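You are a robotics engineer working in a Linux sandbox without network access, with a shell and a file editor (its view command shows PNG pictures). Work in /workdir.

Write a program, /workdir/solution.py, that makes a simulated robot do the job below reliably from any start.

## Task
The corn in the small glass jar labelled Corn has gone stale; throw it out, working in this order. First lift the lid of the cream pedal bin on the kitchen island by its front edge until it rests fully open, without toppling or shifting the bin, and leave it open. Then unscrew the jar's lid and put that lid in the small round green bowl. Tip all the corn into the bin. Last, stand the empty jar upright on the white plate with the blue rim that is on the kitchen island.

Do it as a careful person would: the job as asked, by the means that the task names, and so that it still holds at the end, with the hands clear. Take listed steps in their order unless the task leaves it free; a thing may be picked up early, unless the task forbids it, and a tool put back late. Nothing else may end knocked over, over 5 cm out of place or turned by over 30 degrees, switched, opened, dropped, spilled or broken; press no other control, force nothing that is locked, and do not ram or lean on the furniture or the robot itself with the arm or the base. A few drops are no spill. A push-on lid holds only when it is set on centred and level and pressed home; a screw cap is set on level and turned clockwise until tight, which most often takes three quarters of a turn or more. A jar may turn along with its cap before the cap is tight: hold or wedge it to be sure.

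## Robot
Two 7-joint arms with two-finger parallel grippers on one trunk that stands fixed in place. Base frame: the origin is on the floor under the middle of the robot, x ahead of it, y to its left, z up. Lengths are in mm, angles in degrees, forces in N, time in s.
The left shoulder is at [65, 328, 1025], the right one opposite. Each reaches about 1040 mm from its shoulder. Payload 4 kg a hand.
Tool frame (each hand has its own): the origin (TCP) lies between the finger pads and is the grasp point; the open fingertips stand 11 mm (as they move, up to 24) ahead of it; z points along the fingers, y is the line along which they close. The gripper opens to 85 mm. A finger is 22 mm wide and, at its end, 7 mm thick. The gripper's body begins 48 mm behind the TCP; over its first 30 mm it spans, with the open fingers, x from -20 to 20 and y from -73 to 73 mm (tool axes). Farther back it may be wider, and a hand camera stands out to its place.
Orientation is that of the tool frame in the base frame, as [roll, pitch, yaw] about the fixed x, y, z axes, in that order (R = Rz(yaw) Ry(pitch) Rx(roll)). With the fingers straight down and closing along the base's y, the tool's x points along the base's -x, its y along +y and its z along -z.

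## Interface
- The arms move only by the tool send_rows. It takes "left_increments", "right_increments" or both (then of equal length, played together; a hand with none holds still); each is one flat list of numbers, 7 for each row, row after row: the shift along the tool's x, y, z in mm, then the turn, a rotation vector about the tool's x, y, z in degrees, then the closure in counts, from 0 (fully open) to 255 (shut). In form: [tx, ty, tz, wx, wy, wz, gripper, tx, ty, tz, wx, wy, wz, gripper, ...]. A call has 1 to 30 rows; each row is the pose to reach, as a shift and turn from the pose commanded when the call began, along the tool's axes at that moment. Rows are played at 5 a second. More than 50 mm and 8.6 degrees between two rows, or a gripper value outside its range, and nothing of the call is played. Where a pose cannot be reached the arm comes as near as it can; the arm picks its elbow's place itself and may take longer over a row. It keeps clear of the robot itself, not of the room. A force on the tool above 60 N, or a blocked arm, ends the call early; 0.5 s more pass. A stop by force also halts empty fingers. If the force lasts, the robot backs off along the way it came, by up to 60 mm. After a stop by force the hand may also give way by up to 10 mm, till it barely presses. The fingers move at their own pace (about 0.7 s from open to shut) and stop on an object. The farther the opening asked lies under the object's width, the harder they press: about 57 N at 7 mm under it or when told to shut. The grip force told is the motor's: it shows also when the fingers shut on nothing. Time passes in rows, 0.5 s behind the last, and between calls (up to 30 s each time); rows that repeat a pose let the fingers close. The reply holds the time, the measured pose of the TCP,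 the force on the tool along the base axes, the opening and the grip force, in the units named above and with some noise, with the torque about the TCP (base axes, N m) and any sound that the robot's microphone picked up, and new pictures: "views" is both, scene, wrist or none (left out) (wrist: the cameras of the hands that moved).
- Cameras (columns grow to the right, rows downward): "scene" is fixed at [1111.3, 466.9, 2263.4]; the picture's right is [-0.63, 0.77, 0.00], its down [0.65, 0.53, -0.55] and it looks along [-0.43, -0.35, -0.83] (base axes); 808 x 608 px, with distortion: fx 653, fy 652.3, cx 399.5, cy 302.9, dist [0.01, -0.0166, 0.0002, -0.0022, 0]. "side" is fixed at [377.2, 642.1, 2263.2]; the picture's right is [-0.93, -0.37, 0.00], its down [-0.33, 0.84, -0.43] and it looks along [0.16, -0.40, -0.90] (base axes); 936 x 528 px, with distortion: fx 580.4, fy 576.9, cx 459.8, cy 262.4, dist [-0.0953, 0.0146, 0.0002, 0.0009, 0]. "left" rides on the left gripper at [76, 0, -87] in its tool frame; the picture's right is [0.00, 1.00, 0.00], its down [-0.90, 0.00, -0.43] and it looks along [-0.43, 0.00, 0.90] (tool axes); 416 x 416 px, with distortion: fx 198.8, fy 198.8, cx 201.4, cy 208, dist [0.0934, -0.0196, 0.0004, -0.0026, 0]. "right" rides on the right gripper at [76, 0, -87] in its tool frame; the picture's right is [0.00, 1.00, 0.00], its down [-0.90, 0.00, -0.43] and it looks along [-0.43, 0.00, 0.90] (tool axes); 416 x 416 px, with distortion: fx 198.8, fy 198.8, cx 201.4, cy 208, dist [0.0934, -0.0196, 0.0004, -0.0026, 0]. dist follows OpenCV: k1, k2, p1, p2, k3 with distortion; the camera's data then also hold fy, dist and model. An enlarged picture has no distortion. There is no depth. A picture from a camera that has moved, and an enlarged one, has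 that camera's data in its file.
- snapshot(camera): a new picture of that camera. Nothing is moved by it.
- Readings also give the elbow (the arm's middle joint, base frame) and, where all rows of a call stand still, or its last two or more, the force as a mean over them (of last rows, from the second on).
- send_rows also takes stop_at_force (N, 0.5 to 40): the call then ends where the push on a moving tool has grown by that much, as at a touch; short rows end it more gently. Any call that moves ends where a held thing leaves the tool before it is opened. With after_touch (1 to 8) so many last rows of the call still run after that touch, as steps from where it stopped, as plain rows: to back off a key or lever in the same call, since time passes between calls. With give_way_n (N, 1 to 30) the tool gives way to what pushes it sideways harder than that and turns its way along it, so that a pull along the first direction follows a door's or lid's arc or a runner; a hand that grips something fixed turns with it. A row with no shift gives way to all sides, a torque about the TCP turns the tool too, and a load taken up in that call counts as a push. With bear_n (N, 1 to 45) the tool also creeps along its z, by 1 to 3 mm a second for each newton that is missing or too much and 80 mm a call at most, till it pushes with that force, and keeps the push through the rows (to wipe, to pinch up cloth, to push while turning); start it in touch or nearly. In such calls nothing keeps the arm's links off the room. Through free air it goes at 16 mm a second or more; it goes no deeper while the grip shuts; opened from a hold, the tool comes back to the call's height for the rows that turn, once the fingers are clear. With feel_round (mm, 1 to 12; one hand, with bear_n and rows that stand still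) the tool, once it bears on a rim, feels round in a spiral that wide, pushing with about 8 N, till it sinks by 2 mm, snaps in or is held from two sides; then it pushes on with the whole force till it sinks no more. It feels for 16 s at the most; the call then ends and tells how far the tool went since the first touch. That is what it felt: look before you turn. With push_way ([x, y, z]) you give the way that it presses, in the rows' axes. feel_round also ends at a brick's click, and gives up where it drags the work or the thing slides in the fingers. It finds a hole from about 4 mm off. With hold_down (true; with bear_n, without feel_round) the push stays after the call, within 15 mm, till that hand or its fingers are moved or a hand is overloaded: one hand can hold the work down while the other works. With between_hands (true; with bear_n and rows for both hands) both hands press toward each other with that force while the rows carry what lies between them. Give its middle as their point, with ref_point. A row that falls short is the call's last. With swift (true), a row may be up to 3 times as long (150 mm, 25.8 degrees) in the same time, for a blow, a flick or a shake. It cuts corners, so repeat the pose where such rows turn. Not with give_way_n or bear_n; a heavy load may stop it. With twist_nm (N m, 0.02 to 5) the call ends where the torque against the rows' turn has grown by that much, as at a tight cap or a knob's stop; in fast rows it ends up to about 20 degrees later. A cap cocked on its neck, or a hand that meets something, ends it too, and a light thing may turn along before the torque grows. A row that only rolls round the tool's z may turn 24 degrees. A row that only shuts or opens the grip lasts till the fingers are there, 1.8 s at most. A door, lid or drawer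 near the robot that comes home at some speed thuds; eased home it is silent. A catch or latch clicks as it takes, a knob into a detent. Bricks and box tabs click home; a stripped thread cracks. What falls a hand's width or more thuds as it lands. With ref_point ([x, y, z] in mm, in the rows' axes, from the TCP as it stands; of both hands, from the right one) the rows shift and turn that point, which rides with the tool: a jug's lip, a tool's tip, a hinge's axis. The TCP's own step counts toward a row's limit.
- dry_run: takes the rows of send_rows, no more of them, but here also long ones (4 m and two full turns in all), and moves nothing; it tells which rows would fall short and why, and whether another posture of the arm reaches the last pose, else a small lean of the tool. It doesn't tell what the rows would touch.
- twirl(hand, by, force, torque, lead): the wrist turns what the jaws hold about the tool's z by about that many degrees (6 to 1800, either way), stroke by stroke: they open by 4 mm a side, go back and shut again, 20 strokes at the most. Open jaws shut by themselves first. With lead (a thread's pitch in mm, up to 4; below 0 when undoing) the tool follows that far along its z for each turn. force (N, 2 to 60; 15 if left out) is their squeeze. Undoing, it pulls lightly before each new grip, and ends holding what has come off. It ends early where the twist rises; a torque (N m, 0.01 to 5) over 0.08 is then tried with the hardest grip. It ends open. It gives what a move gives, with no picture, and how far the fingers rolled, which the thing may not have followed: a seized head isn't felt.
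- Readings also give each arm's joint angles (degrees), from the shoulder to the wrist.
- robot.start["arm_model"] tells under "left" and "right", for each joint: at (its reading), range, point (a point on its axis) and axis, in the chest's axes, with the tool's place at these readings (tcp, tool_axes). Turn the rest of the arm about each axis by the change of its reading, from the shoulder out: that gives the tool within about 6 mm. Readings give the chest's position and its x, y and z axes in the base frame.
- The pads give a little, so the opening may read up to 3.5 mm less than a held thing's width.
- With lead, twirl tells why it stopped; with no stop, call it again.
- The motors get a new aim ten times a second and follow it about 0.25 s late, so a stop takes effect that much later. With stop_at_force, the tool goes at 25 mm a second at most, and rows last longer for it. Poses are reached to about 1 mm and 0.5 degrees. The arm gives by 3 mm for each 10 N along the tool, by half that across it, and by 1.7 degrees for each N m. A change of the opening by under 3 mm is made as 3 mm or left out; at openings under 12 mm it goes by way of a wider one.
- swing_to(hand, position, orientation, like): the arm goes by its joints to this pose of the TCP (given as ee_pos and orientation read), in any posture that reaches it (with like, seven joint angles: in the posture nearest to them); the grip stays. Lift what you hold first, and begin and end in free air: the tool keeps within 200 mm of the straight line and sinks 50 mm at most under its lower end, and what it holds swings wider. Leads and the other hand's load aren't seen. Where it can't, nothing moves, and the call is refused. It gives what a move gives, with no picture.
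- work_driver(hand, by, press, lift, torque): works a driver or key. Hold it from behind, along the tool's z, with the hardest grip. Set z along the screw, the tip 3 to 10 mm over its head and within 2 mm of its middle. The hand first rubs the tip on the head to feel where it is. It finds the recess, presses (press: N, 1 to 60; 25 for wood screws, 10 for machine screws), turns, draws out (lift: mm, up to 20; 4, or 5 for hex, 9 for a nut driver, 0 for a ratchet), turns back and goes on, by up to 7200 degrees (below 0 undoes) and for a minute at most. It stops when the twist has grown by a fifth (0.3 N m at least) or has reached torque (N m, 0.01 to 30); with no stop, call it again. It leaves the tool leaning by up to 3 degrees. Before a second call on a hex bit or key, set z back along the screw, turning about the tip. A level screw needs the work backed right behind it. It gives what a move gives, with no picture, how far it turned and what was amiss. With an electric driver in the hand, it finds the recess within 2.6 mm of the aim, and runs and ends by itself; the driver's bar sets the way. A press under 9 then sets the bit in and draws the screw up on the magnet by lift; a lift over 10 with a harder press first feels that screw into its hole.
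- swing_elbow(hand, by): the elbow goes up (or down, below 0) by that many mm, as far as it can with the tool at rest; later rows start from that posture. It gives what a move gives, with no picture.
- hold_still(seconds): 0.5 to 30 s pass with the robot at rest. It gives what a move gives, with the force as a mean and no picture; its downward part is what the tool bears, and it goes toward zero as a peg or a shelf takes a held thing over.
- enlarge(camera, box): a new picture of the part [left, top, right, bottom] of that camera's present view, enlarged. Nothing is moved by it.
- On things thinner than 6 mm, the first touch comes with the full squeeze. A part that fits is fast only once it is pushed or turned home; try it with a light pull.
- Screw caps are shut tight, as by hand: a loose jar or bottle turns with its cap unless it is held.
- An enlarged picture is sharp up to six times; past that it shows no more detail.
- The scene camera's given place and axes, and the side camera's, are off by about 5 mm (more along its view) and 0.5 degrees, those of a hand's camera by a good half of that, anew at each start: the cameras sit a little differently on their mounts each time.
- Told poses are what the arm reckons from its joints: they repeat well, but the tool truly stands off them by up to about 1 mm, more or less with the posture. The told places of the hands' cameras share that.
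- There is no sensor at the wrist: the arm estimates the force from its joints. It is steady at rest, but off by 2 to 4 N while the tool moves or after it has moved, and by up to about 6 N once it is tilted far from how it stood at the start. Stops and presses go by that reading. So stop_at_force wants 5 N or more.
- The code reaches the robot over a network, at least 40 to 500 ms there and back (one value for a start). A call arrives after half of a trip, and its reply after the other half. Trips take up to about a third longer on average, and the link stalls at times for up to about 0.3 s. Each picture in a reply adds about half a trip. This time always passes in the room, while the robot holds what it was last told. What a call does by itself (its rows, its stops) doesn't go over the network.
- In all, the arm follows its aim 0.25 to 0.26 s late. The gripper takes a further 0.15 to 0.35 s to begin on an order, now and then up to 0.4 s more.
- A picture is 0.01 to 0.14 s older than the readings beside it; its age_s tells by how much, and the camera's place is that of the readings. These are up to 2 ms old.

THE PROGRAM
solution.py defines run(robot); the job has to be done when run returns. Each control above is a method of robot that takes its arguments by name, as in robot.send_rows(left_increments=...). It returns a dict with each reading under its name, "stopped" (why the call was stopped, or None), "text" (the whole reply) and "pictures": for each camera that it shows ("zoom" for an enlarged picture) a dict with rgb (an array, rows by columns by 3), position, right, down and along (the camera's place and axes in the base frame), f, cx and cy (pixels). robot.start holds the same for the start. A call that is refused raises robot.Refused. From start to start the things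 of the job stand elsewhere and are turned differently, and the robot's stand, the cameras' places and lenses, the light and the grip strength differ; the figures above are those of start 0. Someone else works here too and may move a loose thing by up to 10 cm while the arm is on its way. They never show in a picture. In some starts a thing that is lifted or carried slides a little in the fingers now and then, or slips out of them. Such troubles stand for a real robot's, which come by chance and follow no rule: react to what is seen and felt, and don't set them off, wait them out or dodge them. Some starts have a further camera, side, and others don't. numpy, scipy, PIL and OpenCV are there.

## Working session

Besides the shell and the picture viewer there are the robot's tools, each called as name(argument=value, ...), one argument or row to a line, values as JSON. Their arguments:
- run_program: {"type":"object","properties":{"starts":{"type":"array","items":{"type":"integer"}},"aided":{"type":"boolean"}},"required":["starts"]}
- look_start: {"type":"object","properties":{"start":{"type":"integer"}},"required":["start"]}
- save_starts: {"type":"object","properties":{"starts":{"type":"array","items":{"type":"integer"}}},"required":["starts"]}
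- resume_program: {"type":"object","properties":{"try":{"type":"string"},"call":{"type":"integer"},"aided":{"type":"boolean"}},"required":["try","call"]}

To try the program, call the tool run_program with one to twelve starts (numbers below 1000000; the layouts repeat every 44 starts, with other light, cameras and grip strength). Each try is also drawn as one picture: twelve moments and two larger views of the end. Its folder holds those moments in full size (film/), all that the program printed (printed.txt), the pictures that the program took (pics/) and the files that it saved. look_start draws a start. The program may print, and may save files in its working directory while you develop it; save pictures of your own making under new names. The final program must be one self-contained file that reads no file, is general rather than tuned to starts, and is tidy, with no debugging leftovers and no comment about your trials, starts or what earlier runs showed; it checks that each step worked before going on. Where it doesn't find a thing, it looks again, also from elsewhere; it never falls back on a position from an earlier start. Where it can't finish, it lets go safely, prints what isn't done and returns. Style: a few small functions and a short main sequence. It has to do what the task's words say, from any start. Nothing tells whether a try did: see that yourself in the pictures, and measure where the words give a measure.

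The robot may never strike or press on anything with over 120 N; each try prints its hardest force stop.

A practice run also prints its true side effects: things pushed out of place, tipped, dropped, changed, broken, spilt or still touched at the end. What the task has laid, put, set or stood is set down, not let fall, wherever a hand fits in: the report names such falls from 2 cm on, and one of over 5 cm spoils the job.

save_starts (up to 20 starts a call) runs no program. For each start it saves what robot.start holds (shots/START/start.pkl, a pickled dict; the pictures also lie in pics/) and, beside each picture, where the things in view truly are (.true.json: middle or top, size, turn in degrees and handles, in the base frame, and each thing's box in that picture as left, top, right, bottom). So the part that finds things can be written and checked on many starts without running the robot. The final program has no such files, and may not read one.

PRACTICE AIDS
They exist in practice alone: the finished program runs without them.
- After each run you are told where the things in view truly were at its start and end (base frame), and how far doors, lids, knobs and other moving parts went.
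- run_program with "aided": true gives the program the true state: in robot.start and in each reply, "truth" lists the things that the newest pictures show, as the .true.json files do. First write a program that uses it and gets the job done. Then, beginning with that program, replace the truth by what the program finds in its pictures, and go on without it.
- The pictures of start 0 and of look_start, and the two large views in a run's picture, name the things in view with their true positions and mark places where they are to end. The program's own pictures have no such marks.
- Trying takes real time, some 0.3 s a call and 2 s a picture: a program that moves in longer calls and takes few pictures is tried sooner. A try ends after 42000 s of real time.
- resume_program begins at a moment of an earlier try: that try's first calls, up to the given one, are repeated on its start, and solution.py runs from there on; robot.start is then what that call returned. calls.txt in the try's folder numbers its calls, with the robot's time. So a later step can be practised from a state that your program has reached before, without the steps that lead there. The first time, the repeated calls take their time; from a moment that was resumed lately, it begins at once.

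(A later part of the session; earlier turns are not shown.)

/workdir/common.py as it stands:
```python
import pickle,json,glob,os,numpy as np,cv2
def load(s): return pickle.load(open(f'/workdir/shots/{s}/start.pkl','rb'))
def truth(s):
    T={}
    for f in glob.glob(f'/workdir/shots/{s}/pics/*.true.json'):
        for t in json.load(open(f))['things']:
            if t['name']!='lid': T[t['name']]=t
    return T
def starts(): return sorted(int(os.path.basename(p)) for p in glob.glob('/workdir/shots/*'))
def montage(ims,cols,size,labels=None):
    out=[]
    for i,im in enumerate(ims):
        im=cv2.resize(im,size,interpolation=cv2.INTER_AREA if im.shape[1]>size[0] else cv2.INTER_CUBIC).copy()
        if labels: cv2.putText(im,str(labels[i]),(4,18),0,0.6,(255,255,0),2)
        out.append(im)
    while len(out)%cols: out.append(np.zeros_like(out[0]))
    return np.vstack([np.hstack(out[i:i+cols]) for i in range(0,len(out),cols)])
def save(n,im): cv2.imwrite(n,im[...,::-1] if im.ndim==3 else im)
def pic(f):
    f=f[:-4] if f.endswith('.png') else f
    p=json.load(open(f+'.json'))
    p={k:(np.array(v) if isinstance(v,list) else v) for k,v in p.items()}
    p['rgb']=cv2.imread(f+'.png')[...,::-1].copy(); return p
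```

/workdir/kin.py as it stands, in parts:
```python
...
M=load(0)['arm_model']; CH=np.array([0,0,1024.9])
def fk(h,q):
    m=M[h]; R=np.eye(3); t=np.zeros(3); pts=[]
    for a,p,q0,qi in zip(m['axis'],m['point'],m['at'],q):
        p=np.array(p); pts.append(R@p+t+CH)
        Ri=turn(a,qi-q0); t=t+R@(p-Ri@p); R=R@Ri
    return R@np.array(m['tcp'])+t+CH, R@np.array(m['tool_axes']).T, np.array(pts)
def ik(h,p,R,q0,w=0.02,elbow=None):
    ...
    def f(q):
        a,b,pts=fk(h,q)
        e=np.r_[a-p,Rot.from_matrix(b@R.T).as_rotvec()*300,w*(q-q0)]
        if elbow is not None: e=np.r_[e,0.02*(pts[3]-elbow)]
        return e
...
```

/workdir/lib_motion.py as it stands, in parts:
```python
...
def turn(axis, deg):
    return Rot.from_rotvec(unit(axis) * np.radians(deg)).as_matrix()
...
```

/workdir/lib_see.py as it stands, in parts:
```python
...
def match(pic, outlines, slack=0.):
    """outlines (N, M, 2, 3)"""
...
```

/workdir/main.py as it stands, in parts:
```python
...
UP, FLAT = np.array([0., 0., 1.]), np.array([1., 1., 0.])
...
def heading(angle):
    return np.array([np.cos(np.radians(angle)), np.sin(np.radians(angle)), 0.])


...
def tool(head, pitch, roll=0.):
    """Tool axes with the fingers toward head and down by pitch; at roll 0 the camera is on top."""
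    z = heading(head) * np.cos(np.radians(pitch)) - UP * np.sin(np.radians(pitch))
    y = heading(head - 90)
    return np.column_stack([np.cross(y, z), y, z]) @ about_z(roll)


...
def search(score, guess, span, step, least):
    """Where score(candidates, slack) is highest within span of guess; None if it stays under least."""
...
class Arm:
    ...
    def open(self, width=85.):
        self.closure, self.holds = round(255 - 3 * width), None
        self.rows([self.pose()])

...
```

run_program(
  starts=[0,22,31],
  aided=true,
)

```text
start 0: the program crashed; ended at 121 s after 65 calls; force stops 0; side effects: island corn is still touched; picture: runs/014_start0/film.png
truly, at the start (base frame, mm): pedal bin lid middle [664.0, 211.0, 1303.0], turned to -0.0 degrees (shut 0.0, open 94.0); corn storage jar middle [593.0, 549.0, 999.0], turned -41.0 degrees; enamel bowl middle [435.0, 388.0, 961.0], turned 150.0 degrees; pedal bin middle [665.0, 212.0, 1112.0], turned -45.0 degrees; plate middle [997.0, -126.0, 949.0], turned 174.0 degrees; lid middle [593.0, 549.0, 1052.0], turned -41.0 degrees; pedal middle [559.0, 106.0, 979.0], turned to -0.0 degrees (shut 0.0, open 6.0); lid middle [665.0, 481.0, 1052.0], turned -55.0 degrees; red peas storage jar middle [665.0, 481.0, 999.0], turned -55.0 degrees
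truly, at the end (base frame, mm): pedal bin lid middle [769.0, 317.0, 1414.0], turned to 94.0 degrees (shut 0.0, open 94.0); corn storage jar middle [655.0, 205.0, 1382.0], turned -120.0 degrees; enamel bowl middle [434.0, 387.0, 961.0], turned 151.0 degrees; pedal bin middle [665.0, 212.0, 1112.0], turned -45.0 degrees; plate middle [997.0, -126.0, 949.0], turned 174.0 degrees; lid middle [435.0, 387.0, 953.0], turned -132.0 degrees; lid middle [665.0, 481.0, 1052.0], turned -55.0 degrees; red peas storage jar middle [665.0, 481.0, 999.0], turned -55.0 degrees; pedal middle [559.0, 106.0, 979.0], turned to -0.0 degrees (shut 0.0, open 6.0)
truly, parts that move: pedal bin lid turns from 0 (shut) to 94 (open) degrees: -0 at the start, -0 to 94 on the way, 94 at the end; pedal turns from 0 (shut) to 6 (open) degrees: -0 at the start, -0 to -0 on the way, -0 at the end
Traceback (most recent call last):
numpy._core._exceptions._UFuncOutputCastingError: Cannot cast ufunc 'multiply' output from dtype('float64') to dtype('bool') with casting rule 'same_kind'

During handling of the above exception, another exception occurred:

Traceback (most recent call last):
  File "solution.py", line 625, in run
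    try: _run(_Proxy(robot))
         ~~~~^^^^^^^^^^^^^^^
  File "solution.py", line 569, in run
    pour(right, bin_)
    ~~~~^^^^^^^^^^^^^
  File "solution.py", line 533, in pour
    if not shows_corn(right.look(), held_jar(right)):
           ~~~~~~~~~~^^^^^^^^^^^^^^^^^^^^^^^^^^^^^^^
  File "solution.py", line 616, in inner
    _say('     SEE', fn.__name__, 'cam', np.round(pic['position']).astype(int), '->', None if out is None else np.round(out, 1), 'err', err, 'score', list(_val), f'{_time.process_time() - t0:.2f}s')
                                                                                                               ~~~~~~~~^^^^^^^^
numpy._core._exceptions._UFuncOutputCastingError: Cannot cast ufunc 'multiply' output from dtype('float64') to dtype('bool') with casting rule 'same_kind'

start 22: the program crashed; ended at 134 s after 65 calls; force stops 0; side effects: island corn is still touched; picture: runs/014_start22/film.png
truly, at the start (base frame, mm): pedal bin lid middle [664.0, -71.0, 1303.0], turned to -0.0 degrees (shut 0.0, open 94.0); corn storage jar middle [663.0, 338.0, 999.0], turned -138.0 degrees; enamel bowl middle [493.0, 101.0, 961.0], turned 67.0 degrees; pedal bin middle [665.0, -71.0, 1112.0], turned -45.0 degrees; plate middle [908.0, -362.0, 949.0], turned -61.0 degrees; pedal middle [559.0, -177.0, 979.0], turned to -0.0 degrees (shut 0.0, open 6.0); lid middle [663.0, 338.0, 1052.0], turned -138.0 degrees; lid middle [665.0, 198.0, 1052.0], turned -55.0 degrees; red peas storage jar middle [665.0, 198.0, 999.0], turned -55.0 degrees
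truly, at the end (base frame, mm): pedal bin lid middle [769.0, 34.0, 1414.0], turned to 94.0 degrees (shut 0.0, open 94.0); corn storage jar middle [658.0, -77.0, 1382.0], turned 158.0 degrees; enamel bowl middle [493.0, 101.0, 961.0], turned 67.0 degrees; pedal bin middle [665.0, -71.0, 1112.0], turned -45.0 degrees; plate middle [908.0, -362.0, 949.0], turned -61.0 degrees; lid middle [665.0, 198.0, 1052.0], turned -55.0 degrees; lid middle [493.0, 101.0, 953.0], turned 156.0 degrees; pedal middle [559.0, -177.0, 979.0], turned to -0.0 degrees (shut 0.0, open 6.0); red peas storage jar middle [665.0, 198.0, 999.0], turned -55.0 degrees
truly, parts that move: pedal bin lid turns from 0 (shut) to 94 (open) degrees: -0 at the start, -0 to 94 on the way, 94 at the end; pedal turns from 0 (shut) to 6 (open) degrees: -0 at the start, -0 to -0 on the way, -0 at the end
Traceback (most recent call last):
numpy._core._exceptions._UFuncOutputCastingError: Cannot cast ufunc 'multiply' output from dtype('float64') to dtype('bool') with casting rule 'same_kind'

During handling of the above exception, another exception occurred:

Traceback (most recent call last):
  File "solution.py", line 625, in run
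    try: _run(_Proxy(robot))
         ~~~~^^^^^^^^^^^^^^^
  File "solution.py", line 569, in run
    pour(right, bin_)
    ~~~~^^^^^^^^^^^^^
  File "solution.py", line 533, in pour
    if not shows_corn(right.look(), held_jar(right)):
           ~~~~~~~~~~^^^^^^^^^^^^^^^^^^^^^^^^^^^^^^^
  File "solution.py", line 616, in inner
    _say('     SEE', fn.__name__, 'cam', np.round(pic['position']).astype(int), '->', None if out is None else np.round(out, 1), 'err', err, 'score', list(_val), f'{_time.process_time() - t0:.2f}s')
                                                                                                               ~~~~~~~~^^^^^^^^
numpy._core._exceptions._UFuncOutputCastingError: Cannot cast ufunc 'multiply' output from dtype('float64') to dtype('bool') with casting rule 'same_kind'

start 31: the program crashed; ended at 124 s after 63 calls; force stops 0; side effects: island corn is still touched; picture: runs/014_start31/film.png
truly, at the start (base frame, mm): pedal bin lid middle [632.0, 231.0, 1303.0], turned to -0.0 degrees (shut 0.0, open 94.0); corn storage jar middle [654.0, 605.0, 999.0], turned -55.0 degrees; enamel bowl middle [427.0, 371.0, 961.0], turned 153.0 degrees; pedal bin middle [633.0, 231.0, 1112.0], turned -47.0 degrees; plate middle [867.0, -55.0, 949.0], turned -32.0 degrees; pedal middle [523.0, 129.0, 979.0], turned to -0.0 degrees (shut 0.0, open 6.0); lid middle [665.0, 481.0, 1052.0], turned -55.0 degrees; red peas storage jar middle [665.0, 481.0, 999.0], turned -55.0 degrees; lid middle [654.0, 605.0, 1052.0], turned -55.0 degrees
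truly, at the end (base frame, mm): pedal bin lid middle [741.0, 332.0, 1414.0], turned to 94.0 degrees (shut 0.0, open 94.0); corn storage jar middle [622.0, 224.0, 1382.0], turned -120.0 degrees; enamel bowl middle [427.0, 370.0, 961.0], turned 153.0 degrees; pedal bin middle [633.0, 231.0, 1112.0], turned -47.0 degrees; plate middle [867.0, -55.0, 949.0], turned -32.0 degrees; lid middle [428.0, 369.0, 953.0], turned -145.0 degrees; lid middle [665.0, 481.0, 1052.0], turned -55.0 degrees; red peas storage jar middle [665.0, 481.0, 999.0], turned -55.0 degrees; pedal middle [523.0, 129.0, 979.0], turned to -0.0 degrees (shut 0.0, open 6.0)
truly, parts that move: pedal bin lid turns from 0 (shut) to 94 (open) degrees: -0 at the start, -0 to 94 on the way, 94 at the end; pedal turns from 0 (shut) to 6 (open) degrees: -0 at the start, -0 to -0 on the way, -0 at the end
Traceback (most recent call last):
numpy._core._exceptions._UFuncOutputCastingError: Cannot cast ufunc 'multiply' output from dtype('float64') to dtype('bool') with casting rule 'same_kind'

During handling of the above exception, another exception occurred:

Traceback (most recent call last):
  File "solution.py", line 625, in run
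    try: _run(_Proxy(robot))
         ~~~~^^^^^^^^^^^^^^^
  File "solution.py", line 569, in run
    pour(right, bin_)
    ~~~~^^^^^^^^^^^^^
  File "solution.py", line 533, in pour
    if not shows_corn(right.look(), held_jar(right)):
           ~~~~~~~~~~^^^^^^^^^^^^^^^^^^^^^^^^^^^^^^^
  File "solution.py", line 616, in inner
    _say('     SEE', fn.__name__, 'cam', np.round(pic['position']).astype(int), '->', None if out is None else np.round(out, 1), 'err', err, 'score', list(_val), f'{_time.process_time() - t0:.2f}s')
                                                                                                               ~~~~~~~~^^^^^^^^
numpy._core._exceptions._UFuncOutputCastingError: Cannot cast ufunc 'multiply' output from dtype('float64') to dtype('bool') with casting rule 'same_kind'
```

```bash
cd /workdir; sed -i 's/None if out is None else np.round(out, 1)/None if out is None else np.round(np.float64(out), 1)/' dev.py; cat main.py dev.py > solution.py; grep -h SEE runs/014_start22/dev.txt | cut -c10-170; cat > summ2.py <<'E'
import sys,re,glob,collections,numpy as np
R=collections.defaultdict(list)
for d in sys.argv[1:]:
    prev=''
    for l in open(d+'/dev.txt'):
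        if 'SEE' in l:
            m=re.match(r'\s+SEE (\w+) cam \[(.*?)\] -> (.*) err (.*) score \[(.*)\]',l); n,cam,out,err,sc=m.groups()
            z=int(cam.split()[2]); key=n
            if n in('find_jar','find_bowl'): key+=' z%d'%(round(z/55)*55) if z<1900 else ' fixed'
            if n in('find_plate','find_neck','find_held_jar'): key+=' '+prev
            e=np.array(err.strip('[] ').split(),float) if '[' in err else None
            R[key].append((d.split('start')[-1],out,e,[float(x) for x in sc.split(',') if x.strip()]))
            prev=prev+'+' if len(prev)<14 else prev
        else:
            p=l.split(); t=p[1].split('/')[0]; 
            if t!=globals().get('last'): k=0
            last=t; k+=1; prev=f'{t[:8]}{min(k,9) if t=="stand_on_plate" else ""}'
            txt=l.split(']')[-1].strip()
            if txt and not re.search('force on the tool changed|come off its thread',txt): print(d,l[:250].strip())
for k,v in sorted(R.items()):
    E=[e for _,_,e,_ in v if e is not None]; S=[s for *_,s in v if s]; n=min(map(len,S)) if S else 0
    print(f'{k:28s} n={len(v)}','none',[s for s,o,*_ in v if o=='None'],'max|e|',np.abs(E).max(0).round(1) if E else '','mean',np.mean(E,0).round(1) if E else '','minscore',np.min([s[:n] for s in S],0) if S else '', sorted(set(o for _,o,*_ in v)) if k in('shows_corn','bin_lid_angle') else '')
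E
```

```text
find_fingers cam [ 297  335 1216] -> [ 375.9  336.8 1125.8] err  score [0.52] 0.04s
find_fingers cam [ 296 -336 1216] -> [ 370.7 -335.5 1131.3] err  score [0.56] 0.04s
find_bin_top cam [ 259 -308 2321] -> [664.1 -58.2 940.   24.2] err [ -0.9  12.8   0.  -20.8] score [0.84] 0.17s
find_bin_side cam [ 320  -82 1184] -> [665.6 -71.3 940.   46.5] err [ 0.6 -0.3  0.   1.5] score [0.82, 0.83, 0.68] 0.07s
find_bin_side cam [ 347 -175 1184] -> [665.6 -70.7 940.   46.2] err [0.6 0.3 0.  1.2] score [0.8, 0.8, 0.52] 0.07s
find_bin_side cam [ 397 -172 1184] -> [665.3 -70.7 940.   46. ] err [0.3 0.3 0.  1. ] score [0.72, 0.72, 0.56] 0.08s
bin_lid_angle cam [ 324   33 1397] -> 94.0 err 94.0 score [0.46] 0.05s
find_jar cam [ 298  240 1288] -> [658.5 335.3 940. ] err [-4.5 -2.7  0. ] score [0.65] 0.24s
find_jar cam [ 497  333 1217] -> [662.3 337.6 940. ] err [-0.7 -0.4  0. ] score [0.68] 0.06s
find_jar cam [ 528  333 1162] -> [662.5 337.8 940. ] err [-0.5 -0.2  0. ] score [0.62] 0.06s
find_jar cam [ 554  335 1107] -> [662.3 338.1 940. ] err [-0.7  0.1  0. ] score [0.56] 0.07s
find_held_jar cam [ 274  356 1178] -> [ 380.8  328.9 1008.5] err [ 0.8  0.9 -0.5] score [0.5] 0.03s
find_held_jar cam [ 303  341 1266] -> [ 378.9  328.5 1009.6] err [-1.1  0.5  0.6] score [0.51] 0.03s
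find_held_jar cam [ 358  246 1144] -> [ 380.   328.9 1007.4] err [ 0.   0.9 -1.6] score [0.64] 0.03s
find_bowl cam [ 339  395 1275] -> [490.5 104.  940. ] err [-2.5  3.   0. ] score [0.45] 0.17s
find_bowl cam [ 451  171 1228] -> [491.1 100.6 940. ] err [-1.9 -0.4  0. ] score [0.62] 0.05s
find_bowl cam [ 450  168 1116] -> [493.  101.5 940. ] err [0.  0.5 0. ] score [0.44] 0.05s
find_bowl cam [ 452  169 1054] -> [493.6 101.5 940. ] err [0.6 0.5 0. ] score [0.29] 0.05s
find_open_bin cam [ 447 -162 1496] -> [665.7 -70.  940.   46. ] err [0.7 1.  0.  1. ] score [0.49] 0.03s
find_neck cam [ 580 -109 1459] -> [ 657.1  -76.8 1322.1] err [ 0.1 -0.8 -0.9] score [0.55] 0.04s
```

run_program(
  starts=[11,23,26,34,39,41],
  aided=true,
)

```text
start 11: the program ran to its end; ended at 153 s after 81 calls; force stops 0; side effects: none; picture: runs/015_start11/film.png
truly, at the start (base frame, mm): pedal bin lid middle [699.0, 247.0, 1303.0], turned to -0.0 degrees (shut 0.0, open 94.0); corn storage jar middle [689.0, 640.0, 999.0], turned -55.0 degrees; enamel bowl middle [523.0, 382.0, 961.0], turned 37.0 degrees; pedal bin middle [700.0, 247.0, 1112.0], turned -45.0 degrees; plate middle [983.0, -98.0, 949.0], turned 32.0 degrees; pedal middle [594.0, 141.0, 979.0], turned to -0.0 degrees (shut 0.0, open 6.0); lid middle [700.0, 516.0, 1052.0], turned -55.0 degrees; red peas storage jar middle [700.0, 516.0, 999.0], turned -55.0 degrees; lid middle [689.0, 640.0, 1052.0], turned -55.0 degrees
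truly, at the end (base frame, mm): pedal bin lid middle [805.0, 352.0, 1414.0], turned to 94.0 degrees (shut 0.0, open 94.0); corn storage jar middle [975.0, -99.0, 1003.0], turned -150.0 degrees; enamel bowl middle [524.0, 382.0, 961.0], turned 38.0 degrees; pedal bin middle [700.0, 248.0, 1112.0], turned -45.0 degrees; plate middle [983.0, -98.0, 949.0], turned 31.0 degrees; lid middle [524.0, 381.0, 953.0], turned -146.0 degrees; lid middle [700.0, 516.0, 1052.0], turned -55.0 degrees; pedal middle [594.0, 141.0, 979.0], turned to -0.0 degrees (shut 0.0, open 6.0); nutmeg grater middle [1075.0, 141.0, 948.0], turned 143.0 degrees; red peas storage jar middle [700.0, 516.0, 999.0], turned -55.0 degrees
truly, parts that move: pedal bin lid turns from 0 (shut) to 94 (open) degrees: -0 at the start, -0 to 94 on the way, 94 at the end; pedal turns from 0 (shut) to 6 (open) degrees: -0 at the start, -0 to -0 on the way, -0 at the end; left island drawer slides from 0 (shut) to 343 (open) mm: 0 at the start, 0 to 0 on the way, 0 at the end

start 23: the program ran to its end; ended at 110 s after 49 calls; force stops 0; side effects: island corn is still touched; island corn/cap is still touched; picture: runs/015_start23/film.png
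truly, at the start (base frame, mm): pedal bin lid middle [664.0, 70.0, 1303.0], turned to -0.0 degrees (shut 0.0, open 94.0); corn storage jar middle [586.0, 400.0, 999.0], turned -40.0 degrees; enamel bowl middle [472.0, 220.0, 961.0], turned -165.0 degrees; pedal bin middle [665.0, 71.0, 1112.0], turned -45.0 degrees; plate middle [966.0, -245.0, 949.0], turned -85.0 degrees; lid middle [586.0, 400.0, 1052.0], turned -40.0 degrees; lid middle [665.0, 339.0, 1052.0], turned -55.0 degrees; red peas storage jar middle [665.0, 339.0, 999.0], turned -55.0 degrees; pedal middle [559.0, -35.0, 979.0], turned to -0.0 degrees (shut 0.0, open 6.0); pestle middle [775.0, 299.0, 961.0], turned -135.0 degrees
truly, at the end (base frame, mm): pedal bin lid middle [769.0, 175.0, 1414.0], turned to 94.0 degrees (shut 0.0, open 94.0); corn storage jar middle [537.0, -13.0, 1416.0], turned -102.0 degrees; enamel bowl middle [472.0, 220.0, 961.0], turned -165.0 degrees; pedal bin middle [665.0, 71.0, 1112.0], turned -45.0 degrees; plate middle [966.0, -245.0, 949.0], turned -85.0 degrees; lid middle [652.0, 309.0, 1127.0], turned -113.0 degrees; lid middle [665.0, 339.0, 1052.0], turned -55.0 degrees; red peas storage jar middle [665.0, 339.0, 999.0], turned -55.0 degrees; pestle middle [775.0, 299.0, 961.0], turned -135.0 degrees; water jug middle [810.0, 471.0, 1013.0], turned -135.0 degrees; wooden mortar middle [905.0, 127.0, 993.0], turned 135.0 degrees; swizzle paddle middle [986.0, 251.0, 945.0], turned 139.0 degrees; pedal middle [559.0, -35.0, 979.0], turned to -0.0 degrees (shut 0.0, open 6.0); orange half middle [1014.0, 414.0, 973.0], turned 135.0 degrees
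truly, parts that move: pedal bin lid turns from 0 (shut) to 94 (open) degrees: -0 at the start, -0 to 94 on the way, 94 at the end; pedal turns from 0 (shut) to 6 (open) degrees: -0 at the start, -0 to -0 on the way, -0 at the end
Not done: the left arm cannot reach [ 746.  187. 1140.]

start 26: the program ran to its end; ended at 185 s after 83 calls; force stops 0; side effects: island corn is still touched; island corn/cap is still touched; bin is still touched; picture: runs/015_start26/film.png
truly, at the start (base frame, mm): pedal bin lid middle [664.0, -1.0, 1303.0], turned to -0.0 degrees (shut 0.0, open 94.0); corn storage jar middle [654.0, 392.0, 999.0], turned -55.0 degrees; enamel bowl middle [499.0, 161.0, 961.0], turned -50.0 degrees; pedal bin middle [665.0, 0.0, 1112.0], turned -45.0 degrees; plate middle [961.0, -323.0, 949.0], turned -74.0 degrees; lid middle [654.0, 392.0, 1052.0], turned -55.0 degrees; lid middle [665.0, 269.0, 1052.0], turned -55.0 degrees; red peas storage jar middle [665.0, 269.0, 999.0], turned -55.0 degrees; pedal middle [559.0, -106.0, 979.0], turned to -0.0 degrees (shut 0.0, open 6.0)
truly, at the end (base frame, mm): pedal bin lid middle [803.0, 69.0, 1414.0], turned to 94.0 degrees (shut 0.0, open 94.0); corn storage jar middle [531.0, -71.0, 1420.0], turned -115.0 degrees; enamel bowl middle [499.0, 161.0, 961.0], turned -50.0 degrees; pedal bin middle [692.0, -29.0, 1112.0], turned -48.0 degrees; plate middle [961.0, -323.0, 949.0], turned -74.0 degrees; lid middle [604.0, 117.0, 1139.0], turned -115.0 degrees; lid middle [665.0, 269.0, 1052.0], turned -55.0 degrees; red peas storage jar middle [665.0, 269.0, 999.0], turned -55.0 degrees; pestle middle [775.0, 228.0, 961.0], turned -135.0 degrees; pedal middle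 [580.0, -129.0, 979.0], turned to -0.0 degrees (shut 0.0, open 6.0); wooden mortar middle [905.0, 57.0, 993.0], turned 135.0 degrees; water jug middle [810.0, 400.0, 1013.0], turned -135.0 degrees; swizzle paddle middle [986.0, 180.0, 945.0], turned 139.0 degrees
truly, parts that move: pedal bin lid turns from 0 (shut) to 94 (open) degrees: -0 at the start, -0 to 94 on the way, 94 at the end; pedal turns from 0 (shut) to 6 (open) degrees: -0 at the start, -0 to -0 on the way, -0 at the end
Not done: the left arm cannot reach [ 646.   73. 1140.]

start 34: the program ran to its end; ended at 174 s after 94 calls; force stops 0; side effects: bin was pushed out of place; picture: runs/015_start34/film.png
truly, at the start (base frame, mm): pedal bin lid middle [664.0, -1.0, 1303.0], turned to -0.0 degrees (shut 0.0, open 94.0); corn storage jar middle [654.0, 392.0, 999.0], turned -55.0 degrees; enamel bowl middle [544.0, 188.0, 961.0], turned 142.0 degrees; pedal bin middle [665.0, 0.0, 1112.0], turned -45.0 degrees; plate middle [930.0, -268.0, 949.0], turned 79.0 degrees; lid middle [654.0, 392.0, 1052.0], turned -55.0 degrees; lid middle [665.0, 269.0, 1052.0], turned -55.0 degrees; red peas storage jar middle [665.0, 269.0, 999.0], turned -55.0 degrees; pedal middle [559.0, -106.0, 979.0], turned to -0.0 degrees (shut 0.0, open 6.0)
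truly, at the end (base frame, mm): pedal bin lid middle [784.0, 83.0, 1414.0], turned to 94.0 degrees (shut 0.0, open 94.0); corn storage jar middle [927.0, -270.0, 1003.0], turned -148.0 degrees; enamel bowl middle [545.0, 188.0, 961.0], turned 141.0 degrees; pedal bin middle [700.0, -39.0, 1112.0], turned -35.0 degrees; plate middle [930.0, -268.0, 949.0], turned 79.0 degrees; pedal middle [614.0, -162.0, 979.0], turned to -0.0 degrees (shut 0.0, open 6.0); nutmeg grater middle [1039.0, -106.0, 948.0], turned 143.0 degrees; wooden mortar middle [905.0, 57.0, 993.0], turned 135.0 degrees; lid middle [545.0, 188.0, 953.0], turned -127.0 degrees; lid middle [665.0, 269.0, 1052.0], turned -55.0 degrees; red peas storage jar middle [665.0, 269.0, 999.0], turned -55.0 degrees
truly, parts that move: pedal bin lid turns from 0 (shut) to 94 (open) degrees: -0 at the start, -0 to 94 on the way, 94 at the end; pedal turns from 0 (shut) to 6 (open) degrees: -0 at the start, -0 to -0 on the way, -0 at the end

start 39: the program ran to its end; ended at 163 s after 81 calls; force stops 0; side effects: none; picture: runs/015_start39/film.png
truly, at the start (base frame, mm): pedal bin lid middle [664.0, -1.0, 1303.0], turned to -0.0 degrees (shut 0.0, open 94.0); corn storage jar middle [654.0, 392.0, 999.0], turned -55.0 degrees; enamel bowl middle [460.0, 120.0, 961.0], turned -114.0 degrees; pedal bin middle [665.0, 0.0, 1112.0], turned -45.0 degrees; plate middle [976.0, -272.0, 949.0], turned -138.0 degrees; lid middle [654.0, 392.0, 1052.0], turned -55.0 degrees; lid middle [665.0, 269.0, 1052.0], turned -55.0 degrees; red peas storage jar middle [665.0, 269.0, 999.0], turned -55.0 degrees; pedal middle [559.0, -106.0, 979.0], turned to -0.0 degrees (shut 0.0, open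 6.0)
truly, at the end (base frame, mm): pedal bin lid middle [769.0, 105.0, 1414.0], turned to 94.0 degrees (shut 0.0, open 94.0); corn storage jar middle [975.0, -274.0, 1003.0], turned -148.0 degrees; enamel bowl middle [461.0, 120.0, 961.0], turned -114.0 degrees; pedal bin middle [665.0, 0.0, 1112.0], turned -45.0 degrees; plate middle [976.0, -272.0, 949.0], turned -137.0 degrees; nutmeg grater middle [1039.0, -106.0, 948.0], turned 143.0 degrees; pedal middle [559.0, -106.0, 979.0], turned to -0.0 degrees (shut 0.0, open 6.0); wooden mortar middle [905.0, 57.0, 993.0], turned 135.0 degrees; lid middle [665.0, 269.0, 1052.0], turned -55.0 degrees; lid middle [461.0, 120.0, 953.0], turned -126.0 degrees; red peas storage jar middle [665.0, 269.0, 999.0], turned -55.0 degrees; cocoa ball middle [1103.0, 0.0, 956.0], turned 135.0 degrees; nutmeg middle [1160.0, -71.0, 950.0], turned 135.0 degrees
truly, parts that move: pedal bin lid turns from 0 (shut) to 94 (open) degrees: -0 at the start, -0 to 94 on the way, 94 at the end; pedal turns from 0 (shut) to 6 (open) degrees: -0 at the start, -0 to -0 on the way, -0 at the end

start 41: the program ran to its end; ended at 231 s after 132 calls; force stops 0; side effects: none; picture: runs/015_start41/film.png
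truly, at the start (base frame, mm): pedal bin lid middle [664.0, 211.0, 1303.0], turned to -0.0 degrees (shut 0.0, open 94.0); corn storage jar middle [654.0, 605.0, 999.0], turned -55.0 degrees; enamel bowl middle [530.0, 431.0, 961.0], turned -138.0 degrees; pedal bin middle [665.0, 212.0, 1112.0], turned -45.0 degrees; plate middle [928.0, -81.0, 949.0], turned 172.0 degrees; pedal middle [559.0, 106.0, 979.0], turned to -0.0 degrees (shut 0.0, open 6.0); lid middle [665.0, 481.0, 1052.0], turned -55.0 degrees; red peas storage jar middle [665.0, 481.0, 999.0], turned -55.0 degrees; lid middle [654.0, 605.0, 1052.0], turned -55.0 degrees
truly, at the end (base frame, mm): pedal bin lid middle [769.0, 317.0, 1414.0], turned to 94.0 degrees (shut 0.0, open 94.0); corn storage jar middle [930.0, -78.0, 1003.0], turned -149.0 degrees; enamel bowl middle [529.0, 430.0, 961.0], turned -137.0 degrees; pedal bin middle [665.0, 212.0, 1112.0], turned -45.0 degrees; plate middle [928.0, -81.0, 949.0], turned 173.0 degrees; lid middle [529.0, 430.0, 953.0], turned -139.0 degrees; pedal middle [559.0, 106.0, 979.0], turned to -0.0 degrees (shut 0.0, open 6.0); lid middle [665.0, 481.0, 1052.0], turned -55.0 degrees; red peas storage jar middle [665.0, 481.0, 999.0], turned -55.0 degrees; nutmeg grater middle [1039.0, 106.0, 948.0], turned 143.0 degrees; wooden mortar middle [905.0, 269.0, 993.0], turned 135.0 degrees
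truly, parts that move: pedal bin lid turns from 0 (shut) to 94 (open) degrees: -0 at the start, -0 to 94 on the way, 94 at the end; pedal turns from 0 (shut) to 6 (open) degrees: -0 at the start, -0 to -0 on the way, -0 at the end
```

```bash
cd /workdir; for s in 23 34 41; do echo == $s; grep -E "find_bowl" runs/015_start$s/dev.txt | cut -c10-130 | head -14; done; echo; grep -E "stand_on|find_plate|find_neck|shows" runs/015_start41/dev.txt | cut -c1-140 | head -40; python3 summ2.py runs/015_* | cut -c1-200
```

```text
== 23
find_bowl cam [ 339  397 1271] -> [649.5 312.6 940. ] err [177.5  92.6   0. ] score [0.28] 0.22s
find_bowl cam [ 611  379 1223] -> [746.4 186.7 940. ] err [274.4 -33.3   0. ] score [0.26] 0.05s
== 34
find_bowl cam [ 345  392 1277] -> [554.6  46.7 940. ] err [  10.6 -141.3    0. ] score [0.35] 0.17s
find_bowl cam [ 513  111 1233] -> [524.6 165.8 940. ] err [-19.4 -22.2   0. ] score [0.27] 0.04s
find_bowl cam [ 490  230 1229] -> [543.6 189.2 940. ] err [-0.4  1.2  0. ] score [0.64] 0.04s
find_bowl cam [ 507  252 1230] -> [543.6 189.2 940. ] err [-0.4  1.2  0. ] score [0.62] 0.04s
find_bowl cam [ 507  253 1115] -> [545.2 189.8 940. ] err [1.2 1.8 0. ] score [0.38] 0.04s
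find_bowl cam [ 508  254 1054] -> [545.8 189.8 940. ] err [1.8 1.8 0. ] score [0.27] 0.06s
== 41
find_bowl cam [ 342  394 1276] -> [527.2 430.2 940. ] err [-2.8 -0.8  0. ] score [0.89] 0.19s
find_bowl cam [ 488  496 1231] -> [527.8 429.9 940. ] err [-2.2 -1.1  0. ] score [0.63] 0.04s
find_bowl cam [ 488  495 1116] -> [529.1 429.5 940. ] err [-0.9 -1.5  0. ] score [0.4] 0.05s
find_bowl cam [ 490  496 1056] -> [529.7 430.5 940. ] err [0.7 0.5 0. ] score [0.31] 0.05s

     SEE find_neck cam [ 587  146 1461] -> [ 649.8  203.1 1320.6] err [-2.2  0.1  0.6] score [0.5] 0.05s
     SEE shows_corn cam [ 587  145 1461] -> 0.0 err  score [] 0.01s
     SEE find_neck cam [ 587  145 1459] -> [ 649.4  202.7 1319.8] err [-2.6 -1.3  0.8] score [0.5] 0.05s
     SEE find_plate cam [1552   31 1903] -> [928.5 -88.8 940. ] err [ 0.5 -7.8  0. ] score [1.0] 0.27s
66 stand_on_plate/move 140.9 r [818.2, -121.9, 1383.9] op 72.8 q [18, 23, 4, 72, 11, -5, -12] 
67 stand_on_plate/close_in/move 143.7 r [741.7, -141.2, 1074.4] op 72.8 q [24, 38, 12, 116, 1, -64, -8] 
     SEE find_plate cam [ 653 -164 1150] -> [920.8 -83.6 940. ] err [-7.2 -2.6  0. ] score [0.7] 0.05s
69 stand_on_plate/close_in/move 146.1 r [831.8, -110.7, 1050.2] op 72.8 q [23, 48, 12, 97, 2, -55, -10] 
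     SEE find_plate cam [ 743 -135 1126] -> [920.8 -80.1 940. ] err [-7.2  0.9  0. ] score [0.43] 0.05s
71 stand_on_plate/close_in/move 148.4 r [927.0, -80.5, 1049.6] op 72.8 q [22, 57, 11, 74, 1, -41, -11] 
     SEE find_plate cam [ 838 -104 1126] -> [926.8 -85.8 940. ] err [-1.2 -4.8  0. ] score [0.36] 0.05s
73 stand_on_plate/close_in/move 151.8 r [931.3, -84.7, 1010.1] op 72.8 q [21, 61, 11, 73, 0, -44, -10] stopped in row 3 (right hand): the fo
     SEE find_plate cam [ 843 -108 1086] -> None err  score [0.13] 0.05s
75 stand_on_plate/close_in/move 155.7 r [739.6, -139.8, 1074.4] op 72.8 q [24, 38, 12, 116, 2, -64, -8] 
76 stand_on_plate/close_in/seek/views/move 156.6 r [741.5, -141.4, 1074.4] op 72.8 q [23, 38, 12, 116, 2, -64, -8] 
     SEE find_plate cam [ 652 -164 1150] -> [921.3 -84.1 940. ] err [-6.7 -3.1  0. ] score [0.72] 0.08s
78 stand_on_plate/close_in/move 158.1 r [734.7, -138.9, 1075.2] op 72.8 q [24, 38, 12, 117, 1, -65, -8] 
     SEE find_plate cam [ 646 -162 1151] -> [921.3 -83.1 940. ] err [-6.7 -2.1  0. ] score [0.8] 0.05s
80 stand_on_plate/close_in/move 160.6 r [832.1, -110.8, 1049.1] op 72.8 q [23, 48, 11, 97, 0, -55, -9] 
     SEE find_plate cam [ 743 -134 1125] -> [920.8 -81.6 940. ] err [-7.2 -0.6  0. ] score [0.42] 0.05s
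82 stand_on_plate/close_in/move 163.0 r [926.3, -81.2, 1049.6] op 72.8 q [21, 57, 10, 74, 1, -41, -10] 
     SEE find_plate cam [ 838 -106 1126] -> [924.  -77.6 940. ] err [-4.   3.4  0. ] score [0.37] 0.05s
84 stand_on_plate/close_in/move 166.5 r [929.4, -79.3, 1009.2] op 72.8 q [21, 61, 11, 73, 1, -43, -10] stopped in row 3 (right hand): the fo
     SEE find_plate cam [ 842 -103 1087] -> None err  score [0.1] 0.05s
86 stand_on_plate/close_in/move 170.5 r [737.3, -133.4, 1073.0] op 72.8 q [24, 39, 12, 117, 1, -66, -8] 
87 stand_on_plate/close_in/seek/views/move 171.4 r [738.9, -134.9, 1074.1] op 72.8 q [24, 38, 12, 116, 2, -64, -8] 
     SEE find_plate cam [ 650 -158 1150] -> [920.3 -81.8 940. ] err [-7.7 -0.8  0. ] score [0.82] 0.08s
89 stand_on_plate/close_in/move 172.9 r [733.9, -136.8, 1074.9] op 72.8 q [24, 38, 12, 117, 1, -65, -8] 
     SEE find_plate cam [ 645 -160 1151] -> [920.8 -82.8 940. ] err [-7.2 -1.8  0. ] score [0.8] 0.05s
91 stand_on_plate/close_in/move 175.4 r [831.2, -111.3, 1049.7] op 72.8 q [23, 48, 11, 98, 1, -55, -8] 
     SEE find_plate cam [ 742 -134 1126] -> [920.3 -82.1 940. ] err [-7.7 -1.1  0. ] score [0.42] 0.05s
93 stand_on_plate/close_in/move 177.6 r [926.1, -82.2, 1049.5] op 72.8 q [21, 57, 10, 74, 1, -40, -10] 
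     SEE find_plate cam [ 838 -106 1126] -> [921.  -77.6 940. ] err [-7.   3.4  0. ] score [0.35] 0.05s
95 stand_on_plate/close_in/move 180.9 r [927.4, -78.7, 1010.2] op 72.8 q [22, 61, 11, 74, 1, -44, -10] stopped in row 3 (right hand): the fo
     SEE find_plate cam [ 839 -103 1086] -> None err  score [0.11] 0.04s
97 stand_on_plate/close_in/move 184.9 r [734.5, -133.7, 1074.6] op 72.8 q [24, 38, 12, 117, 2, -65, -8] 
98 stand_on_plate/close_in/seek/views/move 185.9 r [735.5, -134.9, 1073.7] op 72.8 q [24, 38, 12, 117, 2, -65, -8] 
     SEE find_plate cam [ 647 -159 1149] -> [919.5 -80.6 940. ] err [-8.5  0.4  0. ] score [0.79] 0.10s
100 stand_on_plate/close_in/move 187.3 r [734.6, -136.4, 1075.7] op 72.8 q [24, 37, 12, 117, 1, -64, -8] 
     SEE find_plate cam [ 646 -160 1152] -> [921.5 -83.3 940. ] err [-6.5 -2.3  0. ] score [0.81] 0.05s
runs/015_start23 49 lid_to_bowl/close_in/move 110.3 l [652.3, 309.7, 1139.5] op 64.0 q [6, 48, 27, 17, -22, 117, -117]  left hand out of reach, approached as far as the arm can: row 1 (row 1: joint 6 
runs/015_start26 28 hand_over/pick_jar/shift/move 65.7 l [653.8, 392.1, 1133.3] op 40.5 q [132, -39, 97, 71, 53, 78, 148] stopped in row 4 (left hand): the held thing left the tool;
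runs/015_start26 40 hand_over/pick_jar/shift/move 87.4 l [655.1, 391.4, 1157.5] op 35.2 q [134, -38, 98, 66, 50, 81, 151] stopped in row 6 (left hand): the held thing left the tool;
runs/015_start26 52 hand_over/pick_jar/shift/move 108.8 l [654.4, 393.3, 1142.4] op 21.2 q [133, -37, 100, 70, 50, 78, 151] stopped in row 5 (left hand): the held thing left the tool;
runs/015_start26 83 lid_to_bowl/close_in/move 184.7 l [603.9, 117.4, 1150.9] op 64.0 q [27, 45, 32, 21, -25, 116, -136]  left hand out of reach, approached as far as the arm can: row 10 (row 10: joint
bin_lid_angle                n=6 none [] max|e|  mean  minscore [0.43] ['93.5', '93.8', '94.8']
find_bin_side                n=16 none [] max|e| [2.  2.5 0.  3.1] mean [0.  0.4 0.  1.1] minscore [0.62 0.62 0.45] 
find_bin_top                 n=6 none [] max|e| [20.5 11.7  0.  16.6] mean [ -6.6  -1.4   0.  -10.9] minscore [0.54] 
find_bowl z1045              n=4 none [] max|e| [2.1 1.8 0. ] mean [1.  0.5 0. ] minscore [0.27] 
find_bowl z1100              n=4 none [] max|e| [1.5 1.8 0. ] mean [0.7 0.3 0. ] minscore [0.38] 
find_bowl z1210              n=7 none [] max|e| [274.4  33.3   0. ] mean [36.  -7.7  0. ] minscore [0.26] 
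find_bowl z1265              n=6 none [] max|e| [177.5 141.3   0. ] mean [ 54.9 -22.1   0. ] minscore [0.28] 
find_fingers                 n=12 none [] max|e|  mean  minscore [0.51] 
find_held_jar hand_ove       n=6 none [] max|e| [1.8 1.2 2.1] mean [1.2 0.  0.1] minscore [0.42] 
find_held_jar unscrew        n=6 none [] max|e| [1.6 0.8 1.4] mean [ 0.4 -0.3  0.2] minscore [0.49] 
find_held_jar unscrew+       n=6 none [] max|e| [1.6 3.1 1.5] mean [ 0.1 -0.7  0.3] minscore [0.52] 
find_jar z1100               n=9 none [] max|e| [4.  2.1 0. ] mean [0.3 0.4 0. ] minscore [0.4] 
find_jar z1155               n=9 none [] max|e| [3.5 1.6 0. ] mean [0.3 0.2 0. ] minscore [0.63] 
find_jar z1210               n=11 none [] max|e| [3.5 1.3 0. ] mean [-0.3 -0.2  0. ] minscore [0.65] 
find_jar z1265               n=9 none [] max|e| [8.3 2.4 0. ] mean [-4.2 -0.8  0. ] minscore [0.62] 
find_neck pour               n=4 none [] max|e| [2.2 2.1 1. ] mean [-1.3 -0.   0.1] minscore [0.5] 
find_neck pour++             n=4 none [] max|e| [2.6 1.5 2.5] mean [-0.8 -0.  -0.4] minscore [0.5] 
find_neck stand_on7          n=1 none [] max|e| [1.  1.6 0. ] mean [-1.  -1.6  0. ] minscore [0.43] 
find_neck stand_on8          n=1 none [] max|e| [1.  2.2 0. ] mean [-1.   2.2  0. ] minscore [0.55] 
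find_neck stand_on9          n=2 none [] max|e| [4.9 3.  0. ] mean [-2.4  1.6  0. ] minscore [0.38] 
find_open_bin                n=4 none [] max|e| [12.  24.1  0.   8.6] mean [-3.8  6.2  0.  -1.7] minscore [0.35] 
find_plate pour+++           n=4 none [] max|e| [12.8  8.9  0. ] mean [-0.9 -0.1  0. ] minscore [0.91] 
find_plate stand_on2         n=4 none [] max|e| [7.2 2.6 0. ] mean [-4.3 -1.2  0. ] minscore [0.68] 
find_plate stand_on3         n=4 none [] max|e| [7.2 2.8 0. ] mean [-3.3  1.4  0. ] minscore [0.43] 
find_plate stand_on4         n=4 none [] max|e| [5.5 7.  0. ] mean [-2.1 -4.4  0. ] minscore [0.28] 
find_plate stand_on5         n=4 none ['34', '41'] max|e| [2.3 4.3 0. ] mean [-1.8  4.   0. ] minscore [0.13] 
find_plate stand_on6         n=1 none [] max|e| [3.8 7.9 0. ] mean [-3.8  7.9  0. ] minscore [0.2] 
find_plate stand_on7         n=2 none [] max|e| [6.7 3.1 0. ] mean [-5.8 -1.2  0. ] minscore [0.68] 
find_plate stand_on8         n=2 none [] max|e| [6.7 2.1 0. ] mean [-5.5 -1.   0. ] minscore [0.68] 
find_plate stand_on9         n=26 none ['41', '41', '41', '41'] max|e| [8.5 5.4 0. ] mean [-5.7 -0.5  0. ] minscore [0.1] 
shows_corn                   n=4 none [] max|e|  mean  minscore  ['0.0']
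```

```bash
cd /workdir; cat kin.py k2.py | head -80; python3 - <<'E'
from common import *
import numpy as np
seen=set()
for s in range(44):
    T=truth(s); B=np.array(T['pedal bin']['centre'][:2]); W=np.array(T['enamel bowl']['centre'][:2]);J=np.array(T['corn storage jar']['centre'][:2]);P=np.array(T['plate']['centre'][:2])
    print(s,B.astype(int),'bowl',int(np.linalg.norm(W-[65,328])),'jar',int(np.linalg.norm(J-[65,328])),'plate',int(np.linalg.norm(P-[65,-328])),end=' | ' if s%2==0 else '\n')
E
```

```text
import numpy as np
from scipy.spatial.transform import Rotation as Rot
from scipy.optimize import least_squares
from common import load
from lib_motion import *
M=load(0)['arm_model']; CH=np.array([0,0,1024.9])
def fk(h,q):
    m=M[h]; R=np.eye(3); t=np.zeros(3); pts=[]
    for a,p,q0,qi in zip(m['axis'],m['point'],m['at'],q):
        p=np.array(p); pts.append(R@p+t+CH)
        Ri=turn(a,qi-q0); t=t+R@(p-Ri@p); R=R@Ri
    return R@np.array(m['tcp'])+t+CH, R@np.array(m['tool_axes']).T, np.array(pts)
def ik(h,p,R,q0,w=0.02,elbow=None):
    lo,hi=np.array(M[h]['range']).T
    def f(q):
        a,b,pts=fk(h,q)
        e=np.r_[a-p,Rot.from_matrix(b@R.T).as_rotvec()*300,w*(q-q0)]
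        if elbow is not None: e=np.r_[e,0.02*(pts[3]-elbow)]
        return e
    r=least_squares(f,np.clip(q0,lo+.1,hi-.1),bounds=(lo,hi))
    return r.x,np.linalg.norm(r.fun[:6])
if __name__=='__main__':
    np.set_printoptions(precision=0,suppress=True)
    for h in ('left','right'):
        print(fk(h,M[h]['at'])[0])
        y=335 if h=='left' else -335
        for name,p,R in [('fwd cam up',[550,y,1200],tool(0,0)),('fwd cam down',[550,y,1200],tool(0,0,180)),('down cam out',[400,y,1200],tool(0,90))]:
            best=[]
            for q7 in(-120,0,120):
                q0=np.array(M[h]['at']);q0[6]=q7
                q,e=ik(h,np.array(p,float),R,q0); print(h,name,q,round(e,1),fk(h,q)[2][3])
from kin import *
np.set_printoptions(precision=0,suppress=True,linewidth=200)
def follow(h,q,keys):
    p0,R0,_=fk(h,q)
    for name,p,R in keys:
        p=np.array(p,float);w=Rot.from_matrix(R0.T@R).as_rotvec();n=int(max(np.linalg.norm(p-p0)/40,np.linalg.norm(w)/.15))+1;E=0
        for k in range(1,n+1):
            q,e=ik(h,p0+(p-p0)*k/n,R0@Rot.from_rotvec(w*k/n).as_matrix(),q);E=max(E,e)
        p0,R0=p,R; pts=fk(h,q)[2]
        print('  ',name,q,round(E,1),'el',pts[3],'wr',pts[5])
    return q
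if __name__=='__main__':
  H=np.array([380,330,1070.]);RR=tool(75,0)
  for q0 in([50,36,0,125,0,-70,90],[50,36,0,125,0,-70,-90],[50,36,0,125,150,70,-90],[50,36,0,125,-150,70,90]):
    q,e=ik('right',H-130*RR[:,2],RR,np.array(q0,float));print(q0,q,e,fk('right',q)[2][3])
    for B,P in(((665,283),(923,-39)),((665,-71),(908,-362))):
      B=np.array(B+(1385,));P=np.array(P+(1007,));S=np.array([65,-328,0])
      a=np.degrees(np.arctan2(*(B-S)[1::-1]));b=np.degrees(np.arctan2(*(P-S)[1::-1]))
      follow('right',q,[('H',H,RR),('up',[380,330,1400],RR),('bin',B,tool(a,0)),('r90',B,tool(a,0,-90)),('r180',B,tool(a,0,-179)),('r90',B,tool(a,0,-90)),('bin',B,tool(a,0)),('pl',P+[-20,0,350],tool(b,0)),('pl',P,tool(b,0))])
    break
0 [665 212] bowl 374 jar 572 plate 953 | 1 [700 177] bowl 460 jar 668 plate 922
2 [665 212] bowl 394 jar 616 plate 947 | 3 [700 247] bowl 383 jar 711 plate 898
4 [665 212] bowl 410 jar 650 plate 914 | 5 [665 212] bowl 415 jar 650 plate 902
6 [665 283] bowl 464 jar 683 plate 905 | 7 [665 212] bowl 446 jar 650 plate 896
8 [700 247] bowl 430 jar 697 plate 956 | 9 [665 141] bowl 408 jar 623 plate 790
10 [665 283] bowl 417 jar 683 plate 919 | 11 [700 247] bowl 461 jar 697 plate 946
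12 [700 177] bowl 442 jar 668 plate 866 | 13 [665 141] bowl 440 jar 585 plate 938
14 [665  71] bowl 438 jar 604 plate 826 | 15 [629 247] bowl 428 jar 635 plate 800
16 [665   0] bowl 437 jar 592 plate 839 | 17 [665 141] bowl 366 jar 623 plate 874
18 [629 247] bowl 402 jar 635 plate 879 | 19 [700 177] bowl 441 jar 668 plate 918
20 [665 212] bowl 409 jar 650 plate 933 | 21 [700 177] bowl 443 jar 668 plate 868
22 [665 -71] bowl 484 jar 598 plate 843 | 23 [665  71] bowl 421 jar 525 plate 904
24 [665 212] bowl 430 jar 650 plate 841 | 25 [665  71] bowl 433 jar 604 plate 907
26 [665   0] bowl 465 jar 592 plate 896 | 27 [665   0] bowl 420 jar 564 plate 898
28 [665   0] bowl 438 jar 592 plate 882 | 29 [665 212] bowl 422 jar 650 plate 899
30 [665 212] bowl 383 jar 650 plate 897 | 31 [633 231] bowl 364 jar 650 plate 847
32 [629 247] bowl 324 jar 635 plate 852 | 33 [735 212] bowl 519 jar 715 plate 930
34 [665   0] bowl 499 jar 592 plate 867 | 35 [665 212] bowl 388 jar 650 plate 866
36 [665 212] bowl 396 jar 650 plate 855 | 37 [700 247] bowl 446 jar 697 plate 909
38 [700 247] bowl 414 jar 697 plate 889 | 39 [665   0] bowl 446 jar 592 plate 912
40 [700 247] bowl 479 jar 697 plate 940 | 41 [665 212] bowl 476 jar 650 plate 897
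42 [665 212] bowl 400 jar 650 plate 847 | 43 [700 177] bowl 481 jar 668 plate 948
```

```bash
cd /workdir; cat > k3.py <<'E'
from kin import *
np.set_printoptions(precision=0,suppress=True,linewidth=200)
print(M['left']['range']); 
p,R,pts=fk('left',M['left']['at']); print([ (R.T@(x-p)).round() for x in pts[4:]], pts[:2])
def reach(h,f,q0,ds):
    q=np.array(q0,float); last=None
    for d in ds:
        p,R=f(d); q,e=ik(h,p,R,q,w=.005)
        if e>1.5: return last,q
        last=d
    return last,q
S=SH=np.array([65,328,0.])
for az in(-30,0,20):
  for z in(965,1025,1140,1200):
    print(az,z,[reach('left',lambda d:(S+d*heading(az)+z*UP,turn(heading(az-90),lean)@tool(120,90)),[40,13,63,81,-11,93,-98],range(400,900,10))[0] for lean in(0,10,20,30)])
print('jar')
for az in(0,25):
  for gap,up in((120,0),(0,0),(0,135)):
    print(az,gap,up,[reach('left',lambda d:(S+d*heading(az)+(1059+up)*UP-gap*tool(az,pitch,180)[:,2],tool(az,pitch,180)),[108,-42,84,84,59,80,139],range(500,1000,10))[0] for pitch in(65,55,45)])
print('plate')
S=np.array([65,-328,0.])
for z,gap in((1385,120),(1076,200),(1050,0),(1000,0)):
    print(z,gap,reach('right',lambda d:(S+(d-gap)*heading(12)+z*UP,tool(12,0)),[22,57,11,74,1,-41,-11],range(750,1200,10)))
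E
python3 k3.py
```

```text
[[-175.0, 175.0], [-126.0, 126.0], [-175.0, 175.0], [2.0, 145.0], [-175.0, 175.0], [-117.0, 117.0], [-175.0, 175.0]]
[array([  79.,   68., -291.]), array([  -0.,    0., -310.]), array([  -0.,   -0., -142.])] [[  60.  330.  897.]
 [  65.  328. 1025.]]
-30 965 [680, 740, 800, 850]
-30 1025 [660, 720, 770, 830]
-30 1140 [590, 650, 710, 770]
-30 1200 [520, 600, 670, 730]
0 965 [680, 740, 800, 850]
0 1025 [660, 720, 770, 830]
0 1140 [590, 650, 710, 780]
0 1200 [520, 600, 670, 730]
20 965 [690, 740, 800, 850]
20 1025 [660, 720, 770, 830]
20 1140 [590, 650, 710, 780]
20 1200 [520, 600, 670, 740]
jar
0 120 0 [770, 860, 950]
0 0 0 [790, 840, 900]
0 0 135 [700, 770, 830]
25 120 0 [770, 860, 950]
25 0 0 [790, 850, 900]
25 0 135 [700, 770, 840]
plate
1385 120 (1060, array([  14.,   60.,  114.,    2., -112.,   30.,   -1.]))
1076 200 (1190, array([ 16.,  68.,  12.,  42.,   3., -20., -13.]))
1050 0 (1040, array([  14.,   88.,  136.,    2., -121.,    3.,  -15.]))
1000 0 (1040, array([  14.,   91.,  118.,    2., -158.,   -1.,   41.]))
```

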